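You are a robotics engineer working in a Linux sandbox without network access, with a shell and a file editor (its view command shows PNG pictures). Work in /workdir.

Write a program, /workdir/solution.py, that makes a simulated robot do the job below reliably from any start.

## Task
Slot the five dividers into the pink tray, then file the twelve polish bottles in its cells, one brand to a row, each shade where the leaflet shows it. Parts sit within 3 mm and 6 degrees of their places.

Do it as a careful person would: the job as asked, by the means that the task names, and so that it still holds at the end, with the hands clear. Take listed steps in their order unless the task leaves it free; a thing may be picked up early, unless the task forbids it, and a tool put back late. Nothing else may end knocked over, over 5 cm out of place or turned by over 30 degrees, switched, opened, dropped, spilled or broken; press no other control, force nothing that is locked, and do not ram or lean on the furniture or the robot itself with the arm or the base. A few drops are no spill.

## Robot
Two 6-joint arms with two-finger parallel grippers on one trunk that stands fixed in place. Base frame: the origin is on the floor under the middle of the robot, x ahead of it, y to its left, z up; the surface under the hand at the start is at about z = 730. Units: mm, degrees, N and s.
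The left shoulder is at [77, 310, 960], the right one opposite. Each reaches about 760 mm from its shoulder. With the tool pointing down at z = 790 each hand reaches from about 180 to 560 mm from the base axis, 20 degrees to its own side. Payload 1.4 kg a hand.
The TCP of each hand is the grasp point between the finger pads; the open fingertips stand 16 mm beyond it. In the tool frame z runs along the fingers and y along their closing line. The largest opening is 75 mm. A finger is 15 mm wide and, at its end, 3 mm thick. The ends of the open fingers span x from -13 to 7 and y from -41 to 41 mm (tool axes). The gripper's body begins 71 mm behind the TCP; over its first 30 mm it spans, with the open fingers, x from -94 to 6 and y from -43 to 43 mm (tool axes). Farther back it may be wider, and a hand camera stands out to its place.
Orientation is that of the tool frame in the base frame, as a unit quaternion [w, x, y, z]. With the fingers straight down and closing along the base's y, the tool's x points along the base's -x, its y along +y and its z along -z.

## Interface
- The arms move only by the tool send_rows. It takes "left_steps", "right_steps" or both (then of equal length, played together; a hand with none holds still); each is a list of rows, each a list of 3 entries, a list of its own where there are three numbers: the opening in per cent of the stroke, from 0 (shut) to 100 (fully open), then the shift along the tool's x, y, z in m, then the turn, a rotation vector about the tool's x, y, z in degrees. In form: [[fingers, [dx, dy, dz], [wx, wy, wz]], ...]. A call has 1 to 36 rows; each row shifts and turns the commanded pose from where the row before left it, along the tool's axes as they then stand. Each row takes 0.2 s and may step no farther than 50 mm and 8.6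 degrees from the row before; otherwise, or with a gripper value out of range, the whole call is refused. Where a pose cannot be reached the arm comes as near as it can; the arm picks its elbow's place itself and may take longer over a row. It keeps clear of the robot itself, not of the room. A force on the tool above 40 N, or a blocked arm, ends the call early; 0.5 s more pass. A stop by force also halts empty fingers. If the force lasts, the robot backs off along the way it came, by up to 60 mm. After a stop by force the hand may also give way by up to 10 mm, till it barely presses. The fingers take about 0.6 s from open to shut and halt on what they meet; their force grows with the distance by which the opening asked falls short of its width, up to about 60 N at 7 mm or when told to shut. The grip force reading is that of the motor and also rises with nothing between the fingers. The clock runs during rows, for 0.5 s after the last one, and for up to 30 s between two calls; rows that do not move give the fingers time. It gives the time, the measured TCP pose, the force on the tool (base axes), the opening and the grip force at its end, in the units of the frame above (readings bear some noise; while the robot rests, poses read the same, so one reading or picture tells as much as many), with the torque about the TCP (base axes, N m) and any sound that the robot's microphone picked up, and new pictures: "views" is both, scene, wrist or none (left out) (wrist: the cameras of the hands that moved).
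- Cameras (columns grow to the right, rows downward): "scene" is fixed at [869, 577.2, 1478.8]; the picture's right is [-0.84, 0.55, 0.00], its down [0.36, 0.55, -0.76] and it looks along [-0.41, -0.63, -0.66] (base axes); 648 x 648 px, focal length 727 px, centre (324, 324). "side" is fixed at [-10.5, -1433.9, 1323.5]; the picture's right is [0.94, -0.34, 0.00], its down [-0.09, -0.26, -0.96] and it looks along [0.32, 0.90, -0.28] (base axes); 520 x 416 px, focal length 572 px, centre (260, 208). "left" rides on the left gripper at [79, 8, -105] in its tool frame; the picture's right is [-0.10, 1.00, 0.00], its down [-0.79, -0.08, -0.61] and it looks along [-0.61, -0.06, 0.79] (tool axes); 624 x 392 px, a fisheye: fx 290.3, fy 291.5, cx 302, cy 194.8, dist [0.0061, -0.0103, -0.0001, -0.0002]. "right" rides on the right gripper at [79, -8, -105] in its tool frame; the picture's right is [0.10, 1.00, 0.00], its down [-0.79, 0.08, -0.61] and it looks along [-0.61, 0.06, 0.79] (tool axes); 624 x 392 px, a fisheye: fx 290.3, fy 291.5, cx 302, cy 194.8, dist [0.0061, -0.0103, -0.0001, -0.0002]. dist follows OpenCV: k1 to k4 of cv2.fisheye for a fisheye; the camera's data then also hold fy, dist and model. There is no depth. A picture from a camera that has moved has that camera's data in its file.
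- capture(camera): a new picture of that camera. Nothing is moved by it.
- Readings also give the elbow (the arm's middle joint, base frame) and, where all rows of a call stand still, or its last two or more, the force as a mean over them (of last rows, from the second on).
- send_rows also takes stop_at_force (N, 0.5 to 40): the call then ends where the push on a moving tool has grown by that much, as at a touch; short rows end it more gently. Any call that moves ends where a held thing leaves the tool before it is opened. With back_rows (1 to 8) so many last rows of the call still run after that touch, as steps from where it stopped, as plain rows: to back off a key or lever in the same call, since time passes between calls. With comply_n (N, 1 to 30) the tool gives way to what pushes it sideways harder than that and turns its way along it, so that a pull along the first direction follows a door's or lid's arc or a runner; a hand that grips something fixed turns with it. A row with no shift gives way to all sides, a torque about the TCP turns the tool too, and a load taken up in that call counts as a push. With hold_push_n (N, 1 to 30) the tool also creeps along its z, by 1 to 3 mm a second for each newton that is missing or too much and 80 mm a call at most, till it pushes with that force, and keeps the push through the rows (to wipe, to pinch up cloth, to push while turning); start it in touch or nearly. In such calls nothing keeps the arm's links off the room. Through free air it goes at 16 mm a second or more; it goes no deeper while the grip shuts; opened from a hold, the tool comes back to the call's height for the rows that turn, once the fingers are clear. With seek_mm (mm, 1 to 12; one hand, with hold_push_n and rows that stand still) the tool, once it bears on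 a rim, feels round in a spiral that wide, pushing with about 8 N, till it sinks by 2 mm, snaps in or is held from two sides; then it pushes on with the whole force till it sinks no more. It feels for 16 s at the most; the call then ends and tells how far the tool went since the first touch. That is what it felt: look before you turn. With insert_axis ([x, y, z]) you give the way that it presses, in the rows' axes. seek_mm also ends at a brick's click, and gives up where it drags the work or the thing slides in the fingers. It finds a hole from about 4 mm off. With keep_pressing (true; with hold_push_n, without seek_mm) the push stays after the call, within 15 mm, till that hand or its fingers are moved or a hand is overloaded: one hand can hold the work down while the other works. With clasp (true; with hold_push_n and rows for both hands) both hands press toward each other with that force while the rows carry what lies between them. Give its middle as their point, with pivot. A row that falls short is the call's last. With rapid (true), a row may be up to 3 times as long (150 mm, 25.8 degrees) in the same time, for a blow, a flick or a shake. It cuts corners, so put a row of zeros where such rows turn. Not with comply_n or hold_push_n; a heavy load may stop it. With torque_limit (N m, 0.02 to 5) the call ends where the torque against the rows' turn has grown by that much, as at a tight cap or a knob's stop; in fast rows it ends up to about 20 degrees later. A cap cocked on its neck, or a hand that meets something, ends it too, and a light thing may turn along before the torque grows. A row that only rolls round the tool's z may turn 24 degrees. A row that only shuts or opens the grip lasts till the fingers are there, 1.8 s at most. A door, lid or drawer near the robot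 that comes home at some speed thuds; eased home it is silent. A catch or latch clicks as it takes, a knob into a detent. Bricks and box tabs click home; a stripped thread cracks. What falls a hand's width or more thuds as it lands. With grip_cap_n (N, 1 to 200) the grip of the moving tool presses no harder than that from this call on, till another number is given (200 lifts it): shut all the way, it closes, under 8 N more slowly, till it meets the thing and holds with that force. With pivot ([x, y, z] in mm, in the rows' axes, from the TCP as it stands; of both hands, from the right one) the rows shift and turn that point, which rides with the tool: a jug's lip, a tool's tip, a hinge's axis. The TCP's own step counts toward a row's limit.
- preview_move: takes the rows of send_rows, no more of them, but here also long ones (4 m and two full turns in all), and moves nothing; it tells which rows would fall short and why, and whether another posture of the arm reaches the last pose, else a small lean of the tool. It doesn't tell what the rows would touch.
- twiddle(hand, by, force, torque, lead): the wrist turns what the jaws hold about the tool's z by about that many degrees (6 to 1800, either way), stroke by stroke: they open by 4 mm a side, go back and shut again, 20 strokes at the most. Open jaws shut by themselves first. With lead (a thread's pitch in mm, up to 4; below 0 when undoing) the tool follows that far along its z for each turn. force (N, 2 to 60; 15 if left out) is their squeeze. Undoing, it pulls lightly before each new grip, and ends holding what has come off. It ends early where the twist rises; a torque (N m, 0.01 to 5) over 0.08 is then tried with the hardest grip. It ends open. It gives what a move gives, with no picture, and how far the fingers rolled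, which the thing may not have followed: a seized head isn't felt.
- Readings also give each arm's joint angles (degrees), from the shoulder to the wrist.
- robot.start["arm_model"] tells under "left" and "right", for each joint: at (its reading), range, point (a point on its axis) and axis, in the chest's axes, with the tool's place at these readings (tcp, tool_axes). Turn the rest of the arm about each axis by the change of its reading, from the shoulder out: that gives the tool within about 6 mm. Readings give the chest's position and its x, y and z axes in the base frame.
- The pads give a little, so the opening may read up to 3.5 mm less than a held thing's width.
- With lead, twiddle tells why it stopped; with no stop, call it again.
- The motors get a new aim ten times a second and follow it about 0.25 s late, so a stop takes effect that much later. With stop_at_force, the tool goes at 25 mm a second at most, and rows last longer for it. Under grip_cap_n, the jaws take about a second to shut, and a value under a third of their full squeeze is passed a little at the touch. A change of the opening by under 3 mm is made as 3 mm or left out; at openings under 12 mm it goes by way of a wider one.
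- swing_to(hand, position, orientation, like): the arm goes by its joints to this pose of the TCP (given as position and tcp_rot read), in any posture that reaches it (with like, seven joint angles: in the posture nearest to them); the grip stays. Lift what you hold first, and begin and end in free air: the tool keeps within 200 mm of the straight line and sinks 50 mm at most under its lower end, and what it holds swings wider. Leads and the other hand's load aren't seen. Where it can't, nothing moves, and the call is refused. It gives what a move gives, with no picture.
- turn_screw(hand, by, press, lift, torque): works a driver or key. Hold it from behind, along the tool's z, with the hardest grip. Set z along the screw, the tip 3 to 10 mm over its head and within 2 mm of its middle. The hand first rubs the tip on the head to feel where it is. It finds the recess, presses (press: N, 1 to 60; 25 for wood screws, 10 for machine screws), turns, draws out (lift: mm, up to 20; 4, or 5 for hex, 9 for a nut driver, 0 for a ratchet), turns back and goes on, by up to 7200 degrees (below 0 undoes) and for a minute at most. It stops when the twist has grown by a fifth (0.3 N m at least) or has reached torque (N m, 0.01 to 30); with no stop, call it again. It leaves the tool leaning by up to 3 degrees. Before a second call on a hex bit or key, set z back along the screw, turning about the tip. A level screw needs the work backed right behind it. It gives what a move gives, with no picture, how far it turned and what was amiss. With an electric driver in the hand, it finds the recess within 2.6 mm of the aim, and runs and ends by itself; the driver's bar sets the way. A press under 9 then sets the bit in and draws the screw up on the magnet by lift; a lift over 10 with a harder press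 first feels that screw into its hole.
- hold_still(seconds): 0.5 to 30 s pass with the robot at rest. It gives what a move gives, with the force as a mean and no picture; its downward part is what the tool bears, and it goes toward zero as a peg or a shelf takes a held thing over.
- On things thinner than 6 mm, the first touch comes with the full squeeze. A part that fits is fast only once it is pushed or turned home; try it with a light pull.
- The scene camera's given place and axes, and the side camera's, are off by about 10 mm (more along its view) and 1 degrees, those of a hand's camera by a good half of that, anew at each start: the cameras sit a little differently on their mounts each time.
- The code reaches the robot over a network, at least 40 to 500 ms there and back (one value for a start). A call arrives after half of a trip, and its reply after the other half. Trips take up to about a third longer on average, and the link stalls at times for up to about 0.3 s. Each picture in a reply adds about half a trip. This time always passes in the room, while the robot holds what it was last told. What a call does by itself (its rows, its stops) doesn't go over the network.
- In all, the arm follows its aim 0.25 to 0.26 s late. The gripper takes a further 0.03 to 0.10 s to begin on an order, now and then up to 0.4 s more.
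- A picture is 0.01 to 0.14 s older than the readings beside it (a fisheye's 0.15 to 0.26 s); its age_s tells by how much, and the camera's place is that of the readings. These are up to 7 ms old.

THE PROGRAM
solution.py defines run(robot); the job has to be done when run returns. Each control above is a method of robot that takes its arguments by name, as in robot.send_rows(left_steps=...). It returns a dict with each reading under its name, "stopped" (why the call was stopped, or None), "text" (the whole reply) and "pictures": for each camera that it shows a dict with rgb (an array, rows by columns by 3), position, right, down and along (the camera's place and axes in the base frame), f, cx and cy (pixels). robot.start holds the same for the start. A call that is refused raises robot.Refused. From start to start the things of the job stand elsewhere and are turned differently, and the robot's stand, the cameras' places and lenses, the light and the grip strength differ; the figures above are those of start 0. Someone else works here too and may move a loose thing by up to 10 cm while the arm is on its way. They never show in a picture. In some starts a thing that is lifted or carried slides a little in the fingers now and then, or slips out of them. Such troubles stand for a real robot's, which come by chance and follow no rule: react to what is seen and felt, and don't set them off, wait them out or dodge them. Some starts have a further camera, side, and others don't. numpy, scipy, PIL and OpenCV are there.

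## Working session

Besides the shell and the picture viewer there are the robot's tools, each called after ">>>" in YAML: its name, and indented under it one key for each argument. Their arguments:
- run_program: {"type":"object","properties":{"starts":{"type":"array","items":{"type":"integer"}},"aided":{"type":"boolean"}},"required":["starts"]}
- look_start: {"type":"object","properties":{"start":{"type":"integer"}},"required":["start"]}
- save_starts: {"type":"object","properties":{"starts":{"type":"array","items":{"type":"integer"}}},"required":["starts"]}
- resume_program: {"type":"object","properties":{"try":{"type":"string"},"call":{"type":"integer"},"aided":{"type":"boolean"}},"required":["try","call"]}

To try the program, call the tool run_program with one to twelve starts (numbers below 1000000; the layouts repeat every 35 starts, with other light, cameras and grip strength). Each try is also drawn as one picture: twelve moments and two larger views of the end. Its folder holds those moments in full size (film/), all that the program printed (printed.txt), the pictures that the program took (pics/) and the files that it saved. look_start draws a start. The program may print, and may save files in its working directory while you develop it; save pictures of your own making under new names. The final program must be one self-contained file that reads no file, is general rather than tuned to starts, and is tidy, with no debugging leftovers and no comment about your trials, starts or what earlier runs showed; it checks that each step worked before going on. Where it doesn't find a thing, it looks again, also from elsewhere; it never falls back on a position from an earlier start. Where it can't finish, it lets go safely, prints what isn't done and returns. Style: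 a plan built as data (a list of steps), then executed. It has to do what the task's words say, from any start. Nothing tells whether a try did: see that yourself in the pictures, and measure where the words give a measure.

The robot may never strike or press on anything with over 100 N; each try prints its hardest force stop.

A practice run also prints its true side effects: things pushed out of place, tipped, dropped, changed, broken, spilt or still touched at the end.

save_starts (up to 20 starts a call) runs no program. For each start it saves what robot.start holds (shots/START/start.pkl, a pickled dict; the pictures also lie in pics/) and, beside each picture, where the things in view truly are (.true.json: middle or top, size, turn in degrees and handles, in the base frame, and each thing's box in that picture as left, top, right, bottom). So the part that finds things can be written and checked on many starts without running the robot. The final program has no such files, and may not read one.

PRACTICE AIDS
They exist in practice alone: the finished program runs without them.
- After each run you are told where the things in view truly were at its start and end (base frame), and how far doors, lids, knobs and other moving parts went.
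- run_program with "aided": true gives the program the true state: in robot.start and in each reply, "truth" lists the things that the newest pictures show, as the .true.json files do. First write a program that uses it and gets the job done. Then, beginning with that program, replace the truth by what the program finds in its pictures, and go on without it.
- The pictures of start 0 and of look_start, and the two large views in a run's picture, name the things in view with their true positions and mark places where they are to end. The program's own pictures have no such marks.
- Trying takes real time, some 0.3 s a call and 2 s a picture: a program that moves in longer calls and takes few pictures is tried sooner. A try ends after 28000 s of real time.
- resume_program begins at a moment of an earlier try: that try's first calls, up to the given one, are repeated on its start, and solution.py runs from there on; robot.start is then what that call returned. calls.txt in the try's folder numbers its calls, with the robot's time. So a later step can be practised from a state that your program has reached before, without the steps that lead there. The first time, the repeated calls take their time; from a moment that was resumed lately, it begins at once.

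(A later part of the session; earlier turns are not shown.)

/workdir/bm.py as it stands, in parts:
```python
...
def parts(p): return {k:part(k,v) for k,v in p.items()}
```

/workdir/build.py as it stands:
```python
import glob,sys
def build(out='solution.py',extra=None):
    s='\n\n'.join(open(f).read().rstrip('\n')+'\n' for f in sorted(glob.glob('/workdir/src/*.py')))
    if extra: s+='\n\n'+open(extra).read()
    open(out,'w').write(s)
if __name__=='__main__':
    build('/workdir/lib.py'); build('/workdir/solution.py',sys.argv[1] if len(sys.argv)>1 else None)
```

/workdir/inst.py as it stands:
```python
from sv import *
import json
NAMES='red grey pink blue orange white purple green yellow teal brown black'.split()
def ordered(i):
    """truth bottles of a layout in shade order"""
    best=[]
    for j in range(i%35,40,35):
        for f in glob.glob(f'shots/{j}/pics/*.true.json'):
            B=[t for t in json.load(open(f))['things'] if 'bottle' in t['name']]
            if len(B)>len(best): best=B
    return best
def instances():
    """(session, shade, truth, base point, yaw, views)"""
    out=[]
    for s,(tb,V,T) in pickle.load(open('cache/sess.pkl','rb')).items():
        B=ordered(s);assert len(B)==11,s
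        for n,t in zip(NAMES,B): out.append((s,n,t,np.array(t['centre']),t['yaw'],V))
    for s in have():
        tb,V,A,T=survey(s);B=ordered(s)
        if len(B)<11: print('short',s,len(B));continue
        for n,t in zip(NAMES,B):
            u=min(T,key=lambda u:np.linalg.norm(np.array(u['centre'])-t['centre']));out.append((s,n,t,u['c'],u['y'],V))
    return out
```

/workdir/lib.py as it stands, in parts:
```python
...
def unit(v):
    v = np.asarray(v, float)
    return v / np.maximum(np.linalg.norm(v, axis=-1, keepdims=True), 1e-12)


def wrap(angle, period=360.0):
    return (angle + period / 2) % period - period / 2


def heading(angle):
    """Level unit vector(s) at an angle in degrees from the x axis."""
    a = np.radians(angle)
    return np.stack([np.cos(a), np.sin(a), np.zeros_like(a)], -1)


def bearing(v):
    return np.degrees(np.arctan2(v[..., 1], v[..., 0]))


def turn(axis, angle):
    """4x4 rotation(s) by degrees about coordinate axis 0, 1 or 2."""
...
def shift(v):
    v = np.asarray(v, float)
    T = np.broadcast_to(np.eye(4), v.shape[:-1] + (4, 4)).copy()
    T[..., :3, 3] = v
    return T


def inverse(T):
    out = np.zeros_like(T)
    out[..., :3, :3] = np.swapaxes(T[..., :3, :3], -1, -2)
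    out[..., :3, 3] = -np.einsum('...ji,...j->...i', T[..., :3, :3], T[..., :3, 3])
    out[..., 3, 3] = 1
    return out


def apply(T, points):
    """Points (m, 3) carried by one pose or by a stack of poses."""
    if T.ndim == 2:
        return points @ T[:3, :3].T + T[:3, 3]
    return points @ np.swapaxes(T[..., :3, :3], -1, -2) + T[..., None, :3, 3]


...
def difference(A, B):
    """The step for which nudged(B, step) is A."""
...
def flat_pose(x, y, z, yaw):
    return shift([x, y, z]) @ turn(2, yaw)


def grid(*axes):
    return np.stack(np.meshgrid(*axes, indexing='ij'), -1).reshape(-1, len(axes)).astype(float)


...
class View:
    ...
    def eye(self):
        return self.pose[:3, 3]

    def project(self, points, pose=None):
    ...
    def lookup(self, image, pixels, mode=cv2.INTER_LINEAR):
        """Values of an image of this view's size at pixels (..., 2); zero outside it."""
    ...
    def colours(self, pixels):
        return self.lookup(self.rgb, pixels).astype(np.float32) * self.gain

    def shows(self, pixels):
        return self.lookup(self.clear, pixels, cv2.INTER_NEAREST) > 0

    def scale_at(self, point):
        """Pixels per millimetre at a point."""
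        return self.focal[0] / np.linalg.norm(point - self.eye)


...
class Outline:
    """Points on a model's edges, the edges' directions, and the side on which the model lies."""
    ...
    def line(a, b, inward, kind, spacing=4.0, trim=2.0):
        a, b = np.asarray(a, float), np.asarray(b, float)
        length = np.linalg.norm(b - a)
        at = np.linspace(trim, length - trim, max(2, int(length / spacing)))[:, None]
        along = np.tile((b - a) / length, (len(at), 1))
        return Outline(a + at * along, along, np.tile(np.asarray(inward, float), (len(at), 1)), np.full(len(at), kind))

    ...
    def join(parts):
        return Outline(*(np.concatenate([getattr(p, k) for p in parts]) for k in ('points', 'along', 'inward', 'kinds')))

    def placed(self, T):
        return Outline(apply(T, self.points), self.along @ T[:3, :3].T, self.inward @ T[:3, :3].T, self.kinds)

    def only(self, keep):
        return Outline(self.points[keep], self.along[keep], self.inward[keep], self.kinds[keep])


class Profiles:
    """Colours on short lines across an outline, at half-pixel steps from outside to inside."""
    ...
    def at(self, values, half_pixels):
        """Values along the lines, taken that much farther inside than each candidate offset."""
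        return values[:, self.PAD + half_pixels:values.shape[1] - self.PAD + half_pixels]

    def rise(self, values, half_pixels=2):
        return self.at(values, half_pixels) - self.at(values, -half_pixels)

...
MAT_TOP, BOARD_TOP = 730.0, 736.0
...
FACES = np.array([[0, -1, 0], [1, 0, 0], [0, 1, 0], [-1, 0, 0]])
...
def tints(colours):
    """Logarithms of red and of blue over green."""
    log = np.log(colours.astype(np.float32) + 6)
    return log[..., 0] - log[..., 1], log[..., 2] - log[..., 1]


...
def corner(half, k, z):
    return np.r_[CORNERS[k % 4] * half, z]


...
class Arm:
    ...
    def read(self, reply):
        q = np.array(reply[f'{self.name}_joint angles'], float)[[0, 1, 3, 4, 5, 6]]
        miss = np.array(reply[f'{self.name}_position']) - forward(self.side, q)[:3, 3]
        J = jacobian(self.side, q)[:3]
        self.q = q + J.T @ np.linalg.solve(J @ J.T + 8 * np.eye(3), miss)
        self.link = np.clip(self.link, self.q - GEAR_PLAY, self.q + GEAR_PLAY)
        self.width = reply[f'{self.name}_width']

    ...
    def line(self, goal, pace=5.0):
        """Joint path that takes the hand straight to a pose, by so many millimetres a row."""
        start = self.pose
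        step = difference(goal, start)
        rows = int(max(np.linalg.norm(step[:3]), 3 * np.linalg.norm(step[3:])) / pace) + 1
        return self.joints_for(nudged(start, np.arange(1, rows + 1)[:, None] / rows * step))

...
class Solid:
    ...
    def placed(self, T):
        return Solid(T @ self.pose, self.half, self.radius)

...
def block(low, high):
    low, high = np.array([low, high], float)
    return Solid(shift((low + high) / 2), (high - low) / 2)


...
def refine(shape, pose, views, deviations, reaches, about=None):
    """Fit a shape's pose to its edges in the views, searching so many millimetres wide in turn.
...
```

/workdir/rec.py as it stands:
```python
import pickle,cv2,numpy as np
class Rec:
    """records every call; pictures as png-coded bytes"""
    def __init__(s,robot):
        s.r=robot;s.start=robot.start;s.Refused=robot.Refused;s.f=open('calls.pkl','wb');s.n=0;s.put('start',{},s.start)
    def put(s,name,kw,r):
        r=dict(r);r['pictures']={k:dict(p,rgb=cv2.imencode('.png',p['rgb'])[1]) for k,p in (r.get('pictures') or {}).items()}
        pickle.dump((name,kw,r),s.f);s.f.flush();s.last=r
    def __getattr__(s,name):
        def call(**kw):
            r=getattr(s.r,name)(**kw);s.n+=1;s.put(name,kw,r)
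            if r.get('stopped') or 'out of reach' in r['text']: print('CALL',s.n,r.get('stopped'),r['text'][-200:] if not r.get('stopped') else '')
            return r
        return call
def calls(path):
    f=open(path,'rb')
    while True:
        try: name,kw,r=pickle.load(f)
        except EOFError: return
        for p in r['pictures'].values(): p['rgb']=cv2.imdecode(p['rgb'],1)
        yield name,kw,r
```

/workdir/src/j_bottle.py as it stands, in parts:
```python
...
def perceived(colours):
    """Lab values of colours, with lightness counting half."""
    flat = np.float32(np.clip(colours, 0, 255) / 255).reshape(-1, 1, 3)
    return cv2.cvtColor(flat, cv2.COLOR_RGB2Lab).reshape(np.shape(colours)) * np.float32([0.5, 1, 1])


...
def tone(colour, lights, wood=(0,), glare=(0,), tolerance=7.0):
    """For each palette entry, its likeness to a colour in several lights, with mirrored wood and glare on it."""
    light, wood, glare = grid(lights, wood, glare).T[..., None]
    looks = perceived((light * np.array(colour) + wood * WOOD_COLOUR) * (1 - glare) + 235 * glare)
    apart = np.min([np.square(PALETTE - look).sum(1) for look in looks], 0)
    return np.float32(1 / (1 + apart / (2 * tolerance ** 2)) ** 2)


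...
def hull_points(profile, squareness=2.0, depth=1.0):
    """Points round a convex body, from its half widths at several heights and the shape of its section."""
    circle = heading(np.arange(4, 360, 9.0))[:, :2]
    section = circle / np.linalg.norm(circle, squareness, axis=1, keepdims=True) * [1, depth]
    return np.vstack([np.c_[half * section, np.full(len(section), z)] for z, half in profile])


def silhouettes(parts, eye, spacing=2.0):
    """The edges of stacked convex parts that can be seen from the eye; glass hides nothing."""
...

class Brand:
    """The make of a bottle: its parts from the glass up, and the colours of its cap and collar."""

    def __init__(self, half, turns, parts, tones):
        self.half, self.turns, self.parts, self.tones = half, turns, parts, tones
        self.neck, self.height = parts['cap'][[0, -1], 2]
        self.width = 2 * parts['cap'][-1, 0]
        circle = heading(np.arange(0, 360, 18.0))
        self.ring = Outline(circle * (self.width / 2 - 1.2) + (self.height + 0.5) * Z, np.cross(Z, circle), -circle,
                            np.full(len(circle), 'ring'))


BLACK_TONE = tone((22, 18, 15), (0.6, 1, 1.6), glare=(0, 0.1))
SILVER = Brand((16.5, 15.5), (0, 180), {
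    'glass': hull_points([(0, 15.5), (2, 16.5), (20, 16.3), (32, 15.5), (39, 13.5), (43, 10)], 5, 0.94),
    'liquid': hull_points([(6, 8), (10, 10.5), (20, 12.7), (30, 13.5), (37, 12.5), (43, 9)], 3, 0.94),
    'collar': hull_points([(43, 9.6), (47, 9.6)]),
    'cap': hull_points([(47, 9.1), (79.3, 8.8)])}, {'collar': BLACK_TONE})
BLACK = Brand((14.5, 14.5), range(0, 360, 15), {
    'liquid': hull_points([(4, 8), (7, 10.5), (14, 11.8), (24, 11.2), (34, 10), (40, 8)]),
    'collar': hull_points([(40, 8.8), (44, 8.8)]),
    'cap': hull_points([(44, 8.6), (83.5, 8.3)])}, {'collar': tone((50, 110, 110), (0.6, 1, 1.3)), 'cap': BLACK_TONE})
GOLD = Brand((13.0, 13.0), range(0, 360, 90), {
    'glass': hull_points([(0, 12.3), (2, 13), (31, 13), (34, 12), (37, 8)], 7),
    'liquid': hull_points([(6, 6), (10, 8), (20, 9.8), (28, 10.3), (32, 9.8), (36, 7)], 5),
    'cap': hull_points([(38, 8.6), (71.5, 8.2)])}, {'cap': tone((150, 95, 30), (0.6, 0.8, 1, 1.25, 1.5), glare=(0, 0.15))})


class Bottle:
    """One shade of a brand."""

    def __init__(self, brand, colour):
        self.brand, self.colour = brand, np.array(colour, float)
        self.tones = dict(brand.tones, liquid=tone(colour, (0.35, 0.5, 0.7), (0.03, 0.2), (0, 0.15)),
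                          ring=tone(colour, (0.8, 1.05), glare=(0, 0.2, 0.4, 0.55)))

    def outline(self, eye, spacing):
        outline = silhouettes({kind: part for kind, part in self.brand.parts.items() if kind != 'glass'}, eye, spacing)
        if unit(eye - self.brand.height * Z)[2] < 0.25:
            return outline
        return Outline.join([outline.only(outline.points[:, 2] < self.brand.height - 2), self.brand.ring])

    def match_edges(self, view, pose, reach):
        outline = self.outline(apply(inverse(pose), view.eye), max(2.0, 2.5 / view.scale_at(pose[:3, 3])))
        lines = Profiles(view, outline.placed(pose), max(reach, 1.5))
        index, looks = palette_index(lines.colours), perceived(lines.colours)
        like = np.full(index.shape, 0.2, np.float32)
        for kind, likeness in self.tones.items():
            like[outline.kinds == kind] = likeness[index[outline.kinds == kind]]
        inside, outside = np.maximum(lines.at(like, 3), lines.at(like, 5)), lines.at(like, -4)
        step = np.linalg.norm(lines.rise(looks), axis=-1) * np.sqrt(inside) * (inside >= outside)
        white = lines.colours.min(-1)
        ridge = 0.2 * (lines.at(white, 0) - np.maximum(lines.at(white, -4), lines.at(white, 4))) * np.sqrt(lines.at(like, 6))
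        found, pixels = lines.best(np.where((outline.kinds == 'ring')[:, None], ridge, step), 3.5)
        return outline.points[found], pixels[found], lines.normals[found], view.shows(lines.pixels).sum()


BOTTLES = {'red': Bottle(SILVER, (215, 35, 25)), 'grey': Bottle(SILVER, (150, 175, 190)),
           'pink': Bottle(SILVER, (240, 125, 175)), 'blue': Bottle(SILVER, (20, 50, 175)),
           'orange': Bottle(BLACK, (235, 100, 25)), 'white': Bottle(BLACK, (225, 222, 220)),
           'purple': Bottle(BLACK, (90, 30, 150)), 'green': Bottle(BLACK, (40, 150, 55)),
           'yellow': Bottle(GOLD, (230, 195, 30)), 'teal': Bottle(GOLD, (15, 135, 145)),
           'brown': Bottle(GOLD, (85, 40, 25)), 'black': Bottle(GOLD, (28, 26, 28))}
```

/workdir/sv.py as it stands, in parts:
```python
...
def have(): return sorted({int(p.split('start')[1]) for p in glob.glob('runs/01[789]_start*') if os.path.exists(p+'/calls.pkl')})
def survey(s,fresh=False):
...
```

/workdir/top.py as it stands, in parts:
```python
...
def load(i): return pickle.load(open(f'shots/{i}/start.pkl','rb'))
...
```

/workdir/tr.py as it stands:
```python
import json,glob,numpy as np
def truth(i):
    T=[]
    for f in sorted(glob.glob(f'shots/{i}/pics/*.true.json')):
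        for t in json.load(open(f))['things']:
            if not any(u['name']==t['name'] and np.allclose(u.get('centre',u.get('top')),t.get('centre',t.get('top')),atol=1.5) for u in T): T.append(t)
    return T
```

```bash
cd /workdir && python3 - <<'E'
p='src/j_bottle.py';s=open(p).read()
a=s.index("class Brand:");b=s.index("class Bottle:")
s=s[:a]+'''class Brand:
    """The make of a bottle: its size, the white ring on its top, its parts, and the colours of cap and collar."""

    def __init__(self, size, turns, ring, parts, tones):
        self.half, self.height = np.array(size[:2]) / 2, size[2]
        self.turns, self.parts, self.tones = turns, parts, tones
        self.neck, self.width = parts['cap'][0, 2], 2 * parts['cap'][0, 0]
        circle = heading(np.arange(0, 360, 18.0))
        self.ring = Outline(ring[0] * circle + ring[1] * Z, np.cross(Z, circle), -circle, np.full(len(circle), 'ring'))


BLACK_TONE = tone((22, 18, 15), (0.6, 1, 1.6), glare=(0, 0.1))
SILVER = Brand((33, 31, 80), (0, 180), (8.1, 79.4), {
    'glass': hull_points([(0, 15.5), (2, 16.5), (20, 16.3), (32, 15.5), (39, 13.5), (43, 10)], 5, 0.94),
    'liquid': hull_points([(7.8, 10.5), (20, 13.1), (30, 14.1), (36, 13.7), (43.6, 9.3)], 2.65, 0.94),
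    'collar': hull_points([(44.8, 10), (48.5, 10)]),
    'cap': hull_points([(48.5, 9), (79.3, 9)])}, {'collar': BLACK_TONE})
BLACK = Brand((29, 29, 84), range(0, 360, 15), (7, 84), {
    'liquid': hull_points([(5.2, 10.5), (14, 10.9), (24, 10.5), (34, 10), (39.4, 6.3)]),
    'collar': hull_points([(40, 8.7), (44, 8.7)]),
    'cap': hull_points([(44, 8.4), (83.5, 8.4)])}, {'collar': tone((50, 110, 110), (0.6, 1, 1.3)), 'cap': BLACK_TONE})
GOLD = Brand((26, 26, 72), range(0, 360, 90), (7, 72), {
    'glass': hull_points([(0, 12.3), (2, 13), (31, 13), (34, 12), (37, 8)], 7),
    'liquid': hull_points([(7.6, 6.5), (20, 9.5), (28, 10.1), (32, 10.1), (36, 7)], 4),
    'cap': hull_points([(38.6, 8.5), (71.5, 8.5)])}, {'cap': tone((150, 95, 30), (0.6, 0.8, 1, 1.25, 1.5), glare=(0, 0.15))})


'''+s[b:]
open(p,'w').write(s)
E
python3 build.py; cat > t41.py <<'E'
from inst import *
from scipy.optimize import minimize
np.set_printoptions(precision=2,suppress=True,linewidth=200)
I=[]
for s,n,t,c,y,V in instances():
    if t['tilt']>2 or t['size'][2]==84 or s<100: continue
    T=flat_pose(*(c-t['size'][2]/2*Z),y);B=BOTTLES[n]
    W=[v for v in V if np.linalg.norm(v.eye-c)<250 and v.shows(v.project(apply(T,grid([-10,10],[-10,10],[10,80])))).all()]
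    if len(W)<2: continue
    T=refine(B,T,W,(3,3,.05,.02,.02,.02),(2,1.2))[0]
    for v in W: I.append((s,n,refine(B,T,[v],(.7,.7,.05,.02,.02,.02),(1.5,1))[0],v))
pickle.dump([(s,n,T,[i for i,u in enumerate(pickle.load(open('cache/sess.pkl','rb'))[s][1]) if np.allclose(u.pose,v.pose)][0]) for s,n,T,v in I[:0]],open('cache/x.pkl','wb'))
def energy(parts,T,v,kind):
    o=silhouettes(parts,apply(inverse(T),v.eye),1.5);o=o.only(o.kinds==kind);L=Profiles(v,o.placed(T),1);c=perceived(L.colours)
    g=np.linalg.norm(L.at(c,1)+L.at(c,2)-L.at(c,-1)-L.at(c,-2),axis=-1)/2;r=np.linalg.norm(L.at(c,0)-(L.at(c,3)+L.at(c,-3))/2,axis=-1)
    e=np.sqrt(g**2+r**2)[:,2];return np.mean(e/(e+3)*L.shown[:,2])
for br,p0 in((SILVER,[15.5,16.5,16.3,15.5,13.5,10,5,.94]),(GOLD,[12.3,13,13,13,12,8,7,1])):
    J=[i for i in I if BOTTLES[i[1]].brand is br][::2];zs=[0,2,20,32,39,44] if br is SILVER else [0,2,20,31,34,37]
    sc=np.array([1,1,1,1,1,1,2,.04 if br is SILVER else 0])
    def f(x):
        p=p0+x*sc;parts=dict(br.parts,glass=hull_points(zip(zs,p[:6]),p[6],p[7]));return -np.mean([energy(parts,T,v,'glass') for s,n,T,v in J])
    r=minimize(f,np.zeros(8),method='Nelder-Mead',options=dict(initial_simplex=np.r_[np.zeros((1,8)),-.6*np.eye(8)],maxfev=300));print(len(J),f(np.zeros(8)),r.fun,p0+r.x*sc)
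E
time python3 t41.py
```

```text
48 -0.59699047 -0.6571082472801208 [16.69 16.53 15.71 15.12 13.39 11.2   2.17  0.9 ]
28 -0.52404684 -0.5394541621208191 [12.28 12.8  12.63 12.27 12.41  7.95  7.05  1.  ]
real	0m21.977s
user	0m21.803s
sys	0m0.212s
```

```bash
cd /workdir && cat > t42.py <<'E'
from inst import *
np.set_printoptions(precision=1,suppress=True,linewidth=200)
I={}
for s,n,t,c,y,V in instances():
    if t['tilt']>2 or t['size'][2]==84 or s<100: continue
    T=flat_pose(*(c-t['size'][2]/2*Z),y);B=BOTTLES[n]
    W=[v for v in V if np.linalg.norm(v.eye-c)<250 and v.shows(v.project(apply(T,grid([-10,10],[-10,10],[10,80])))).all()]
    if len(W)<2: continue
    T=refine(B,T,W,(3,3,.05,.02,.02,.02),(2,1.2))[0]
    I[s,n]=[(refine(B,T,[v],(.7,.7,.05,.02,.02,.02),(1.5,1))[0],v) for v in W]
def energy(parts,T,v,sm=5):
    o=silhouettes(parts,apply(inverse(T),v.eye),1.5);out=[]
    o=o.only(np.isin(o.kinds,('glass','liquid')));L=Profiles(v,o.placed(T),1);c=cv2.blur(perceived(L.colours),(1,sm))
    g=np.linalg.norm(L.rise(c,1)+L.rise(c,2),axis=-1)/2;r=np.linalg.norm(L.at(c,0)-(L.at(c,3)+L.at(c,-3))/2,axis=-1)
    e=np.sqrt(g**2+r**2);return o,e,L.shown[:,2],g,r
if __name__=='__main__':
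  for br in(SILVER,GOLD):
    # offset profile of glass energy
    acc={}
    for (s,n),L in I.items():
        if BOTTLES[n].brand is not br: continue
        for T,v in L:
            o=silhouettes(br.parts,apply(inverse(T),v.eye),1.5);o=o.only(o.kinds=='glass');eye=apply(inverse(T),v.eye)
            n3=unit(np.cross(o.along,o.points-eye));n3*=np.sign((n3*o.inward).sum(1))[:,None];offs=np.arange(-3,3.01,.25)
            c=cv2.blur(perceived(v.colours(v.project(apply(T,o.points[:,None]+offs[:,None]*n3[:,None])))),(1,5));g=np.linalg.norm(c[:,4:]-c[:,:-4],axis=-1);r=np.linalg.norm(c[:,2:-2]-(c[:,4:]+c[:,:-4])/2,axis=-1);e=np.hypot(g,2*r);e=e/(e+3)
            ang=np.abs(wrap(bearing(o.points),180))
            for k,m in(('bot x',(o.points[:,2]<3)&(ang<25)),('bot c',(o.points[:,2]<3)&(abs(ang-43)<8)),('bot y',(o.points[:,2]<3)&(ang>65)),('low',(o.points[:,2]>5)&(o.points[:,2]<17)),('mid x',(o.points[:,2]>17)&(o.points[:,2]<33)&(ang<35)),('mid c',(o.points[:,2]>17)&(o.points[:,2]<33)&(abs(ang-43)<8)),('mid y',(o.points[:,2]>17)&(o.points[:,2]<33)&(ang>55)),('top',o.points[:,2]>33)): acc.setdefault(k,[]).extend(e[m])
    print('off  ',offs[2:-2]*10)
    for k,e in acc.items(): print(k,len(e),(np.mean(e,0)*100).round().astype(int) if len(e) else '')
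E
time python3 t42.py
```

```text
off   [-25.  -22.5 -20.  -17.5 -15.  -12.5 -10.   -7.5  -5.   -2.5   0.    2.5   5.    7.5  10.   12.5  15.   17.5  20.   22.5  25. ]
bot x 714 [32 34 37 41 45 49 53 55 57 57 57 58 58 58 58 55 52 50 49 48 47]
bot c 607 [28 29 30 31 34 36 39 42 44 45 45 44 43 42 41 41 41 41 41 40 40]
bot y 692 [31 32 35 38 41 44 47 50 52 53 54 55 57 58 57 55 53 51 50 50 49]
low 765 [25 25 26 27 28 31 35 39 43 47 49 51 51 50 49 48 47 48 49 49 49]
mid x 482 [27 29 33 36 41 45 50 54 58 61 64 67 70 72 74 76 77 77 77 77 76]
mid c 932 [21 21 21 22 23 24 27 30 35 41 46 49 52 54 55 57 58 60 62 64 66]
mid y 376 [23 25 28 31 36 40 45 49 53 56 59 62 64 67 68 70 71 71 71 71 70]
top 1017 [28 31 35 39 43 47 50 53 56 59 61 64 66 68 70 72 74 76 77 76 75]
off   [-25.  -22.5 -20.  -17.5 -15.  -12.5 -10.   -7.5  -5.   -2.5   0.    2.5   5.    7.5  10.   12.5  15.   17.5  20.   22.5  25. ]
bot x 328 [28 29 30 30 32 34 37 41 44 46 47 46 44 41 39 37 37 37 37 38 38]
bot c 323 [25 25 26 26 28 31 34 37 40 42 42 42 40 38 36 35 34 33 33 33 32]
bot y 346 [25 26 26 27 28 31 34 38 41 43 44 43 41 38 36 35 35 36 36 37 37]
low 439 [23 23 24 25 27 29 33 39 44 48 50 51 50 48 46 44 43 42 40 40 39]
mid x 273 [23 25 26 30 34 39 44 49 54 57 59 59 58 57 57 58 59 60 61 63 65]
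mid c 586 [19 21 22 24 27 30 35 40 45 48 50 51 51 50 48 47 46 46 47 48 51]
mid y 179 [24 26 28 30 33 37 42 47 51 55 57 58 58 58 58 58 59 60 61 63 64]
top 324 [36 42 47 50 50 50 48 47 45 43 42 42 42 44 46 50 54 58 62 65 67]
real	0m2.821s
user	0m2.749s
sys	0m0.234s
```

```bash
cd /workdir && sed -i "s/\[(0, 15.5), (2, 16.5), (20, 16.3), (32, 15.5), (39, 13.5), (43, 10)\], 5, 0.94/[(0, 15.4), (2, 16.3), (20, 16), (32, 15.3), (39, 13.5), (43, 10)], 5, 0.93/; s/\[(0, 12.3), (2, 13), (31, 13), (34, 12), (37, 8)\], 7/[(0, 12.3), (2, 12.9), (33, 12.9), (36, 12), (38.5, 8)], 7/" src/j_bottle.py && python3 build.py && cat > t43.py <<'E'
from t42 import *
import time
ys=np.arange(-90,90,3.);R={};t0=time.time()
for (s,n),L in I.items():
    br=BOTTLES[n].brand;C=[]
    for T,v in L:
        c=[]
        for y in (ys if br is SILVER else ys[15:45]):
            o,e,sh,g,r=energy(br.parts,T@turn(2,y),v);f=lambda e,k,m:np.mean((e/(e+k))[m&sh]) if (m&sh).any() else 0
            G=o.kinds=='glass';Q=~G;low=o.points[:,2]<18
            c.append([f(e[:,2],3,G),f(e[:,2],3,G&low),f(g[:,2],12,Q),f(g[:,2],30,Q),f(e[:,2],8,G),f(r[:,2],2,G),f(g[:,2],3,G),np.mean(g[Q&sh,2])/40])
        C.append(c)
    R[s,n]=(np.array(C),[(np.linalg.norm(v.eye-T[:3,3]),np.degrees(np.arcsin(unit(v.eye-T[:3,3])[2]))) for T,v in L])
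print(time.time()-t0);pickle.dump(R,open('cache/yaw.pkl','wb'))
E
python3 t43.py; cat > t44.py <<'E'
import pickle,numpy as np
from scipy.ndimage import gaussian_filter1d as G
np.set_printoptions(precision=1,suppress=True,linewidth=200)
R=pickle.load(open('cache/yaw.pkl','rb'))
def peak(c,n):
    c=G(c,1.2,mode='wrap');k=c.argmax();a,b,d=c[k-1],c[k],c[(k+1)%n];return (k+.5*(a-d)/(a-2*b+d))*3-n*1.5
for n in(60,30):
  for w in np.r_[np.eye(8),[[1,0,1,0,0,0,0,0],[1,0,0,2,0,0,0,0],[0,1,0,2,0,0,0,0],[0,0,0,1,1,0,0,0],[0,0,0,0,0,1,0,1]]]:
    one=[];al=[]
    for k,(C,m) in R.items():
        if C.shape[1]!=n: continue
        S=C@w;one+=[peak(c,n) for c in S];al.append(peak(S.sum(0),n))
    one,al=np.array(one),np.array(al);m=lambda a:(a+45)%90-45
    print(n,w.astype(int),'single med %.1f >5: %.2f flip %.2f'%(np.median(abs(m(one))),np.mean(abs(m(one))>5),np.mean(abs(one)>45)),'| all rms %.1f max %.1f flips %d/%d'%(np.sqrt(np.mean(m(al)**2)),abs(m(al)).max(),np.sum(abs(al)>45),len(al)))
E
python3 t44.py
```

```text
9.46965765953064
60 [1 0 0 0 0 0 0 0] single med 6.2 >5: 0.56 flip 0.40 | all rms 3.3 max 6.3 flips 2/20
60 [0 1 0 0 0 0 0 0] single med 2.6 >5: 0.28 flip 0.29 | all rms 2.1 max 5.1 flips 2/20
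60 [0 0 1 0 0 0 0 0] single med 2.7 >5: 0.29 flip 0.06 | all rms 2.0 max 4.4 flips 0/20
60 [0 0 0 1 0 0 0 0] single med 2.5 >5: 0.28 flip 0.04 | all rms 1.8 max 3.8 flips 0/20
60 [0 0 0 0 1 0 0 0] single med 7.1 >5: 0.60 flip 0.40 | all rms 3.5 max 7.0 flips 4/20
60 [0 0 0 0 0 1 0 0] single med 4.0 >5: 0.42 flip 0.16 | all rms 3.8 max 11.8 flips 0/20
60 [0 0 0 0 0 0 1 0] single med 10.5 >5: 0.71 flip 0.46 | all rms 7.1 max 14.9 flips 9/20
60 [0 0 0 0 0 0 0 1] single med 2.5 >5: 0.22 flip 0.03 | all rms 1.7 max 3.2 flips 0/20
60 [1 0 1 0 0 0 0 0] single med 4.5 >5: 0.45 flip 0.11 | all rms 2.5 max 4.9 flips 1/20
60 [1 0 0 2 0 0 0 0] single med 3.6 >5: 0.36 flip 0.04 | all rms 2.3 max 4.8 flips 1/20
60 [0 1 0 2 0 0 0 0] single med 1.9 >5: 0.24 flip 0.08 | all rms 1.7 max 4.8 flips 2/20
60 [0 0 0 1 1 0 0 0] single med 4.8 >5: 0.46 flip 0.14 | all rms 2.6 max 4.6 flips 1/20
60 [0 0 0 0 0 1 0 1] single med 3.5 >5: 0.34 flip 0.08 | all rms 2.5 max 5.8 flips 0/20
30 [1 0 0 0 0 0 0 0] single med 1.3 >5: 0.05 flip 0.02 | all rms 0.9 max 1.9 flips 0/16
30 [0 1 0 0 0 0 0 0] single med 1.6 >5: 0.11 flip 0.00 | all rms 0.8 max 1.6 flips 0/16
30 [0 0 1 0 0 0 0 0] single med 2.3 >5: 0.14 flip 0.00 | all rms 1.9 max 4.4 flips 0/16
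30 [0 0 0 1 0 0 0 0] single med 2.5 >5: 0.12 flip 0.00 | all rms 1.9 max 3.7 flips 0/16
30 [0 0 0 0 1 0 0 0] single med 1.6 >5: 0.07 flip 0.00 | all rms 0.9 max 2.0 flips 0/16
30 [0 0 0 0 0 1 0 0] single med 9.1 >5: 0.80 flip 0.05 | all rms 7.8 max 10.8 flips 0/16
30 [0 0 0 0 0 0 1 0] single med 1.8 >5: 0.09 flip 0.00 | all rms 0.8 max 1.9 flips 0/16
30 [0 0 0 0 0 0 0 1] single med 2.4 >5: 0.12 flip 0.00 | all rms 1.9 max 3.9 flips 0/16
30 [1 0 1 0 0 0 0 0] single med 1.3 >5: 0.02 flip 0.00 | all rms 1.1 max 2.4 flips 0/16
30 [1 0 0 2 0 0 0 0] single med 1.1 >5: 0.02 flip 0.00 | all rms 1.1 max 2.3 flips 0/16
30 [0 1 0 2 0 0 0 0] single med 0.9 >5: 0.05 flip 0.00 | all rms 1.1 max 2.5 flips 0/16
30 [0 0 0 1 1 0 0 0] single med 1.2 >5: 0.02 flip 0.00 | all rms 1.0 max 2.1 flips 0/16
30 [0 0 0 0 0 1 0 1] single med 7.4 >5: 0.71 flip 0.00 | all rms 6.2 max 9.1 flips 0/16
```

```bash
cd /workdir && cat > t45.py <<'E'
from t42 import *
R=pickle.load(open('cache/yaw.pkl','rb'))
from scipy.ndimage import gaussian_filter1d as G
def peak(c,n=60,s=1.2):
    c=G(c,s,mode='wrap');k=c.argmax();a,b,d=c[k-1],c[k],c[(k+1)%n];return (k+.5*(a-d)/(a-2*b+d))*3-n*1.5
m=lambda a:(a+45)%90-45
for w in([0,1,0,0,0,0,0,1],[0,1,0,0,0,0,0,2],[0,1,0,0,0,0,0,4],[0,0,0,0,0,0,0,1]):
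  for sg in(1.2,2.5):
    rows=[];al=[];two=[]
    for k,(C,mm) in R.items():
        if C.shape[1]!=60: continue
        S=C@w;al.append(peak(S.sum(0),60,sg));two+=[peak(S[i]+S[j],60,sg) for i in range(len(S)) for j in range(i)]
        for c,(d,el),(T,v) in zip(S,mm,I[k]): rows.append((peak(c,60,sg),d,el,abs(m(bearing(apply(inverse(T),v.eye)))),NAMES.index(k[1])))
    r=np.array(rows);e=m(r[:,0]);rms=lambda x:'%.1f(%d)'%(np.sqrt(np.mean(x**2)),len(x))
    print(w,sg,'all',rms(m(np.array(al))),sum(np.abs(al)>45),'two',rms(m(np.array(two))),np.mean(np.abs(two)>45).round(2),'el',[rms(e[(r[:,2]>a)&(r[:,2]<=b)]) for a,b in((0,45),(45,55),(55,65),(65,90))],'az',[rms(e[(r[:,3]>a)&(r[:,3]<=a+15)]) for a in(0,15,30)],'shade',[rms(e[r[:,4]==i]) for i in range(4)])
E
python3 t45.py
```

```text
[0, 1, 0, 0, 0, 0, 0, 1] 1.2 all 1.8(20) 2 two 4.0(214) 0.07 el ['5.2(8)', '8.8(32)', '7.9(35)', '6.1(20)'] az ['11.2(26)', '6.3(33)', '5.3(36)'] shade ['7.2(24)', '11.1(16)', '6.6(21)', '6.6(34)']
[0, 1, 0, 0, 0, 0, 0, 1] 2.5 all 1.9(20) 1 two 3.2(214) 0.05 el ['5.0(8)', '8.3(32)', '8.1(35)', '6.0(20)'] az ['11.3(26)', '5.5(33)', '5.5(36)'] shade ['6.3(24)', '11.6(16)', '6.7(21)', '6.2(34)']
[0, 1, 0, 0, 0, 0, 0, 2] 1.2 all 1.8(20) 0 two 2.8(214) 0.0 el ['4.4(8)', '6.2(32)', '7.7(35)', '3.2(20)'] az ['9.9(26)', '3.3(33)', '4.6(36)'] shade ['3.3(24)', '11.1(16)', '5.7(21)', '4.8(34)']
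[0, 1, 0, 0, 0, 0, 0, 2] 2.5 all 1.8(20) 0 two 2.6(214) 0.0 el ['4.4(8)', '6.0(32)', '8.0(35)', '2.7(20)'] az ['9.9(26)', '3.0(33)', '4.8(36)'] shade ['3.3(24)', '11.5(16)', '5.5(21)', '4.4(34)']
[0, 1, 0, 0, 0, 0, 0, 4] 1.2 all 1.7(20) 0 two 2.5(214) 0.0 el ['3.7(8)', '5.1(32)', '7.7(35)', '2.7(20)'] az ['9.6(26)', '2.6(33)', '4.0(36)'] shade ['2.4(24)', '11.0(16)', '4.7(21)', '4.5(34)']
[0, 1, 0, 0, 0, 0, 0, 4] 2.5 all 1.6(20) 0 two 2.3(214) 0.0 el ['3.9(8)', '4.6(32)', '7.9(35)', '2.5(20)'] az ['9.5(26)', '2.4(33)', '4.0(36)'] shade ['2.7(24)', '11.4(16)', '4.1(21)', '3.8(34)']
[0, 0, 0, 0, 0, 0, 0, 1] 1.2 all 1.7(20) 0 two 3.3(214) 0.0 el ['5.2(8)', '5.0(32)', '8.4(35)', '3.3(20)'] az ['5.6(26)', '4.4(33)', '7.9(36)'] shade ['3.0(24)', '6.6(16)', '5.1(21)', '8.1(34)']
[0, 0, 0, 0, 0, 0, 0, 1] 2.5 all 1.6(20) 0 two 3.3(214) 0.0 el ['5.1(8)', '5.1(32)', '8.2(35)', '3.4(20)'] az ['5.8(26)', '4.4(33)', '7.7(36)'] shade ['3.6(24)', '6.9(16)', '5.0(21)', '7.8(34)']
```

```bash
cd /workdir && cat > src/k_leaflet.py <<'E'
# ----------------------------------------------------------------- leaflet


class Leaflet:
    """The sheet on its easel. Its frame lies in the sheet, at the middle of its foot, with x up the page."""
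    LEAN, HALF_WIDTH, HEIGHT = 60.0, 210.0, 297.0
    PLAN, PLAN_HALF, PLAN_PITCH = np.array([64.1, -151.6, 0]), np.array([34.4, 45.6]), 22.2
    FOOT = turn(1, -LEAN) @ shift(6.5 * X)
    solids = [block([0, -HALF_WIDTH, -8], [HEIGHT, HALF_WIDTH, 0]),
              block([25, -HALF_WIDTH, 0], [170, HALF_WIDTH, 35]).placed(inverse(FOOT))]

    def __init__(self):
        foot = [np.array([0, side * self.HALF_WIDTH, 0]) for side in (-1, 1)]
        self.outline = Outline.join(
            [Outline.line(*foot, X, 'sheet', 6), *(Outline.line(p, p + 60 * X, -unit(p), 'sheet') for p in foot)]
            + [Outline.line(*(self.PLAN + corner(self.PLAN_HALF, j, 0) for j in (k, k + 1)), FACES[k], 'plan', 3) for k in range(4)])

    def match_edges(self, view, pose, reach):
        lines = Profiles(view, self.outline.placed(pose), max(reach, 2))
        paper = (lines.colours.min(-1) > 0.72 * lines.colours.max(-1)) & (lines.colours[..., 0] > 0.93 * lines.colours[..., 1])
        contrast = np.where((self.outline.kinds == 'plan')[:, None], lines.colours[..., 1], lines.colours[..., 0])
        found, pixels = lines.best(lines.rise(contrast) * lines.at(paper, 5) * ~lines.at(paper, -4), 20)
        return self.outline.points[found], pixels[found], lines.normals[found], view.shows(lines.pixels).sum()

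    def find(self, views, board):
        """The sheet's pose, from its two rows of four pink pictures, or None."""
        up, across = np.array([50, 65, 80, 100, 125, 170, 185, 200]), np.arange(-420, 421, 6.0)
        points, along = grid(up, across, [0]), np.arange(-204, 205, 6.0)
        pictures = (np.abs(wrap(along - 50, 100.5)) < 40) & (np.abs(up - 125) > 30)[:, None]
        pattern = np.float32(pictures - pictures.mean())
        votes = []
        for view in views:
            red, blue = tints(view.rgb * view.gain)
            votes.append(np.float32(((red > 0.22) & (blue > 0.03)) - 0.4) * view.clear)
        best = (0, None)
        for x, yaw in grid(np.arange(180, 340, 7), np.arange(-12, 13, 3)):
            plane = board @ flat_pose(x, 0, MAT_TOP - BOARD_TOP, yaw) @ self.FOOT
            flat = sum(view.lookup(vote, view.project(apply(plane, points))) for view, vote in zip(views, votes))
            score = cv2.matchTemplate(flat.reshape(len(up), -1), pattern, cv2.TM_CCORR)[0]
            if score.max() > best[0]:
                best = (score.max(), plane @ shift((across[score.argmax()] - along[0]) * Y))
        if best[1] is None:
            return None
        pose, match = refine(self, best[1], views, (10, 10, 1, 0.2, 0.7, 3), (12, 8, 5, 3, 2), best[1] @ inverse(self.FOOT))
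        return pose if match.share > 0.3 else None

    def read(self, views, pose):
        """The shades' names by rows from the back and from left to right, or None where they aren't plain."""
        cells = self.PLAN + grid([1, 0, -1], [1.5, 0.5, -0.5, -1.5], [0]) * self.PLAN_PITCH
        spots = cells[:, None] + grid([-1.5, 0, 1.5], [-1.5, 0, 1.5], [0])
        margin = self.PLAN + grid([-42, 46], np.linspace(-40, 40, 9), [0])
        costs = []
        for view in views:
            own, match = refine(self, pose, [view], (2, 2, 0.5, 0.1, 0.1, 0.3), (3, 2))
            pixels, around = view.project(apply(own, spots.reshape(-1, 3))), view.project(apply(own, margin))
            if match.found > 40 and view.shows(around).mean() > 0.5 and view.scale_at(apply(pose, self.PLAN)) > 0.55:
                paper = np.median(view.colours(around)[view.shows(around)], 0)
                looks = perceived(np.median(view.colours(pixels).reshape(len(cells), -1, 3), 1) * 235 / paper)
                cost = np.array([np.linalg.norm(looks - bottle.printed, axis=1) for bottle in BOTTLES.values()]).T
                costs.append(np.where(view.shows(pixels).reshape(len(cells), -1).all(1)[:, None], np.minimum(cost, 30), 30))
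        if not costs:
            return None
        cost = np.mean(costs, 0) / 2 + np.min(costs, 0) / 2
        rows = [[name for name, bottle in BOTTLES.items() if bottle.brand is brand] for brand in (SILVER, BLACK, GOLD)]
        column = {name: k for k, name in enumerate(BOTTLES)}

        def row_cost(row, names):
            return sum(cost[4 * row + k, column[name]] for k, name in enumerate(names))

        orders = [[min(itertools.permutations(names), key=lambda order: row_cost(row, order)) for row, names in enumerate(brands)]
                  for brands in itertools.permutations(rows)]
        best = min(orders, key=lambda order: sum(row_cost(*row) for row in enumerate(order)))
        self.debug = (cost, max(row_cost(*row) for row in enumerate(best)))
        return best if max(row_cost(*row) for row in enumerate(best)) < 4 * 22 else None


LEAFLET = Leaflet()
E
python3 - <<'E'
p='/workdir/src/j_bottle.py';s=open(p).read()
s=s.replace("self.brand, self.colour = brand, np.array(colour, float)","self.brand, self.printed = brand, perceived(0.8 * np.array(colour) + 15)")
open(p,'w').write(s)
E
python3 build.py; cat > t46.py <<'E'
from sv import *
import time
np.set_printoptions(precision=0,suppress=True,linewidth=200)
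LF={}
for s in have():
    tb,V,A,T=survey(s);t0=time.time();p=LEAFLET.find(V,tb.board);t1=time.time()
    if p is None: print(s,'none');continue
    m=refine(LEAFLET,p,V,(.1,)*6,(2,))[1];r=LEAFLET.read(V,p);d=difference(p@inverse(LEAFLET.FOOT),tb.board);c=LEAFLET.debug[0];LF[s]=p
    print(s,d.round(1).tolist(),'%.2f %.1fs %.1fs'%(m.share,t1-t0,time.time()-t1),r and sum(r,())==tuple(BOTTLES),np.diag(c),'next',(c+99*np.eye(12)).min(1))
pickle.dump(LF,open('cache/leaf.pkl','wb'))
E
python3 t46.py
```

```text
0 [256.9, -4.4, -6.6, -0.0, 0.2, 1.2] 0.85 0.4s 0.1s True [ 8.  4.  7. 14. 14.  3. 14. 15. 12.  8.  6.  4.] next [23.  8. 27. 20. 19. 15. 21. 26. 30. 14. 13. 18.]
1 [250.4, 29.4, -5.6, 0.0, -0.0, -6.6] 0.89 0.4s 0.1s True [ 7.  4.  8.  9. 13.  4. 14. 12. 15.  8.  8.  1.] next [23.  9. 29. 18. 16. 16. 21. 30. 30. 17. 12. 21.]
2 [272.2, 5.9, -6.6, -0.0, -0.3, -1.6] 0.93 0.4s 0.1s True [ 8.  6.  7. 10. 12.  7. 13. 11. 12.  7.  7.  2.] next [23. 11. 30. 18. 18. 18. 21. 30. 30. 15. 13. 19.]
3 [261.6, 48.3, -6.6, 0.0, -0.1, 4.5] 0.90 0.4s 0.1s True [ 7.  4.  7. 12. 13.  4. 15. 13. 13.  8.  8.  2.] next [23.  9. 29. 19. 19. 17. 21. 23. 30. 16. 12. 19.]
5 [251.7, 61.1, -5.6, 0.1, 0.1, -1.0] 0.86 0.4s 0.1s True [ 8.  3.  9.  8. 12.  4. 10. 12. 14.  7.  8.  2.] next [24. 10. 29. 19. 16. 17. 19. 30. 30. 16. 12. 20.]
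6 [217.1, -49.1, -6.4, -0.0, -0.2, 2.5] 0.86 0.4s 0.1s True [ 8.  5.  8. 12. 13.  4. 15. 13. 12.  9.  7.  5.] next [22.  9. 27. 19. 18. 15. 22. 18. 23. 17. 14. 14.]
7 [222.1, 143.9, -5.8, -0.1, 0.0, -0.8] 0.89 0.4s 0.1s True [ 7.  5.  8. 10. 13.  5. 13. 12. 11.  7.  7.  3.] next [23. 11. 29. 17. 15. 17. 21. 30. 30. 17. 12. 21.]
10 [251.0, 56.7, -5.8, 0.1, -0.1, -0.6] 0.88 0.4s 0.1s True [ 8.  4.  7. 10. 13.  3. 11. 10. 12.  7.  7.  1.] next [23.  9. 29. 19. 17. 16. 20. 30. 30. 16. 12. 21.]
12 [256.5, 30.4, -6.1, -0.1, -0.1, 2.6] 0.87 0.4s 0.1s True [ 9.  4.  8. 16. 15.  3. 17. 16. 13.  8.  7.  2.] next [24.  9. 28. 21. 19. 15. 23. 29. 30. 15. 13. 18.]
13 [243.9, 103.6, -6.3, -0.0, -0.3, 11.8] 0.93 0.4s 0.1s True [10.  6.  8.  9. 13.  3. 12. 13. 14.  8.  8.  2.] next [24. 11. 28. 18. 18. 16. 20. 30. 30. 17. 12. 19.]
19 [225.0, -4.1, -6.2, -0.0, -0.3, -1.9] 0.86 0.4s 0.1s True [ 7.  4.  7.  9. 12.  4. 11. 11. 11.  7.  7.  2.] next [22. 10. 28. 19. 16. 16. 20. 29. 30. 17. 13. 18.]
20 [237.7, -38.8, -6.4, 0.0, 0.1, -4.1] 0.92 0.4s 0.1s True [ 5.  4.  7.  8. 11.  5. 13. 11. 11.  8.  7.  2.] next [23.  9. 29. 17. 16. 17. 21. 29. 30. 15. 13. 18.]
21 [253.6, -22.2, -5.7, 0.1, 0.1, -14.9] 0.76 0.4s 0.1s True [ 6.  4.  7. 13. 12.  4. 12. 11. 12.  7.  7.  2.] next [22.  9. 29. 20. 15. 17. 20. 30. 30. 17. 13. 20.]
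27 [218.4, 75.8, -6.1, 0.1, -0.3, 0.2] 0.92 0.4s 0.1s True [ 7.  5.  8.  9. 14.  4. 13. 11. 13.  8.  8.  2.] next [22. 10. 29. 18. 15. 17. 21. 30. 30. 16. 13. 20.]
```

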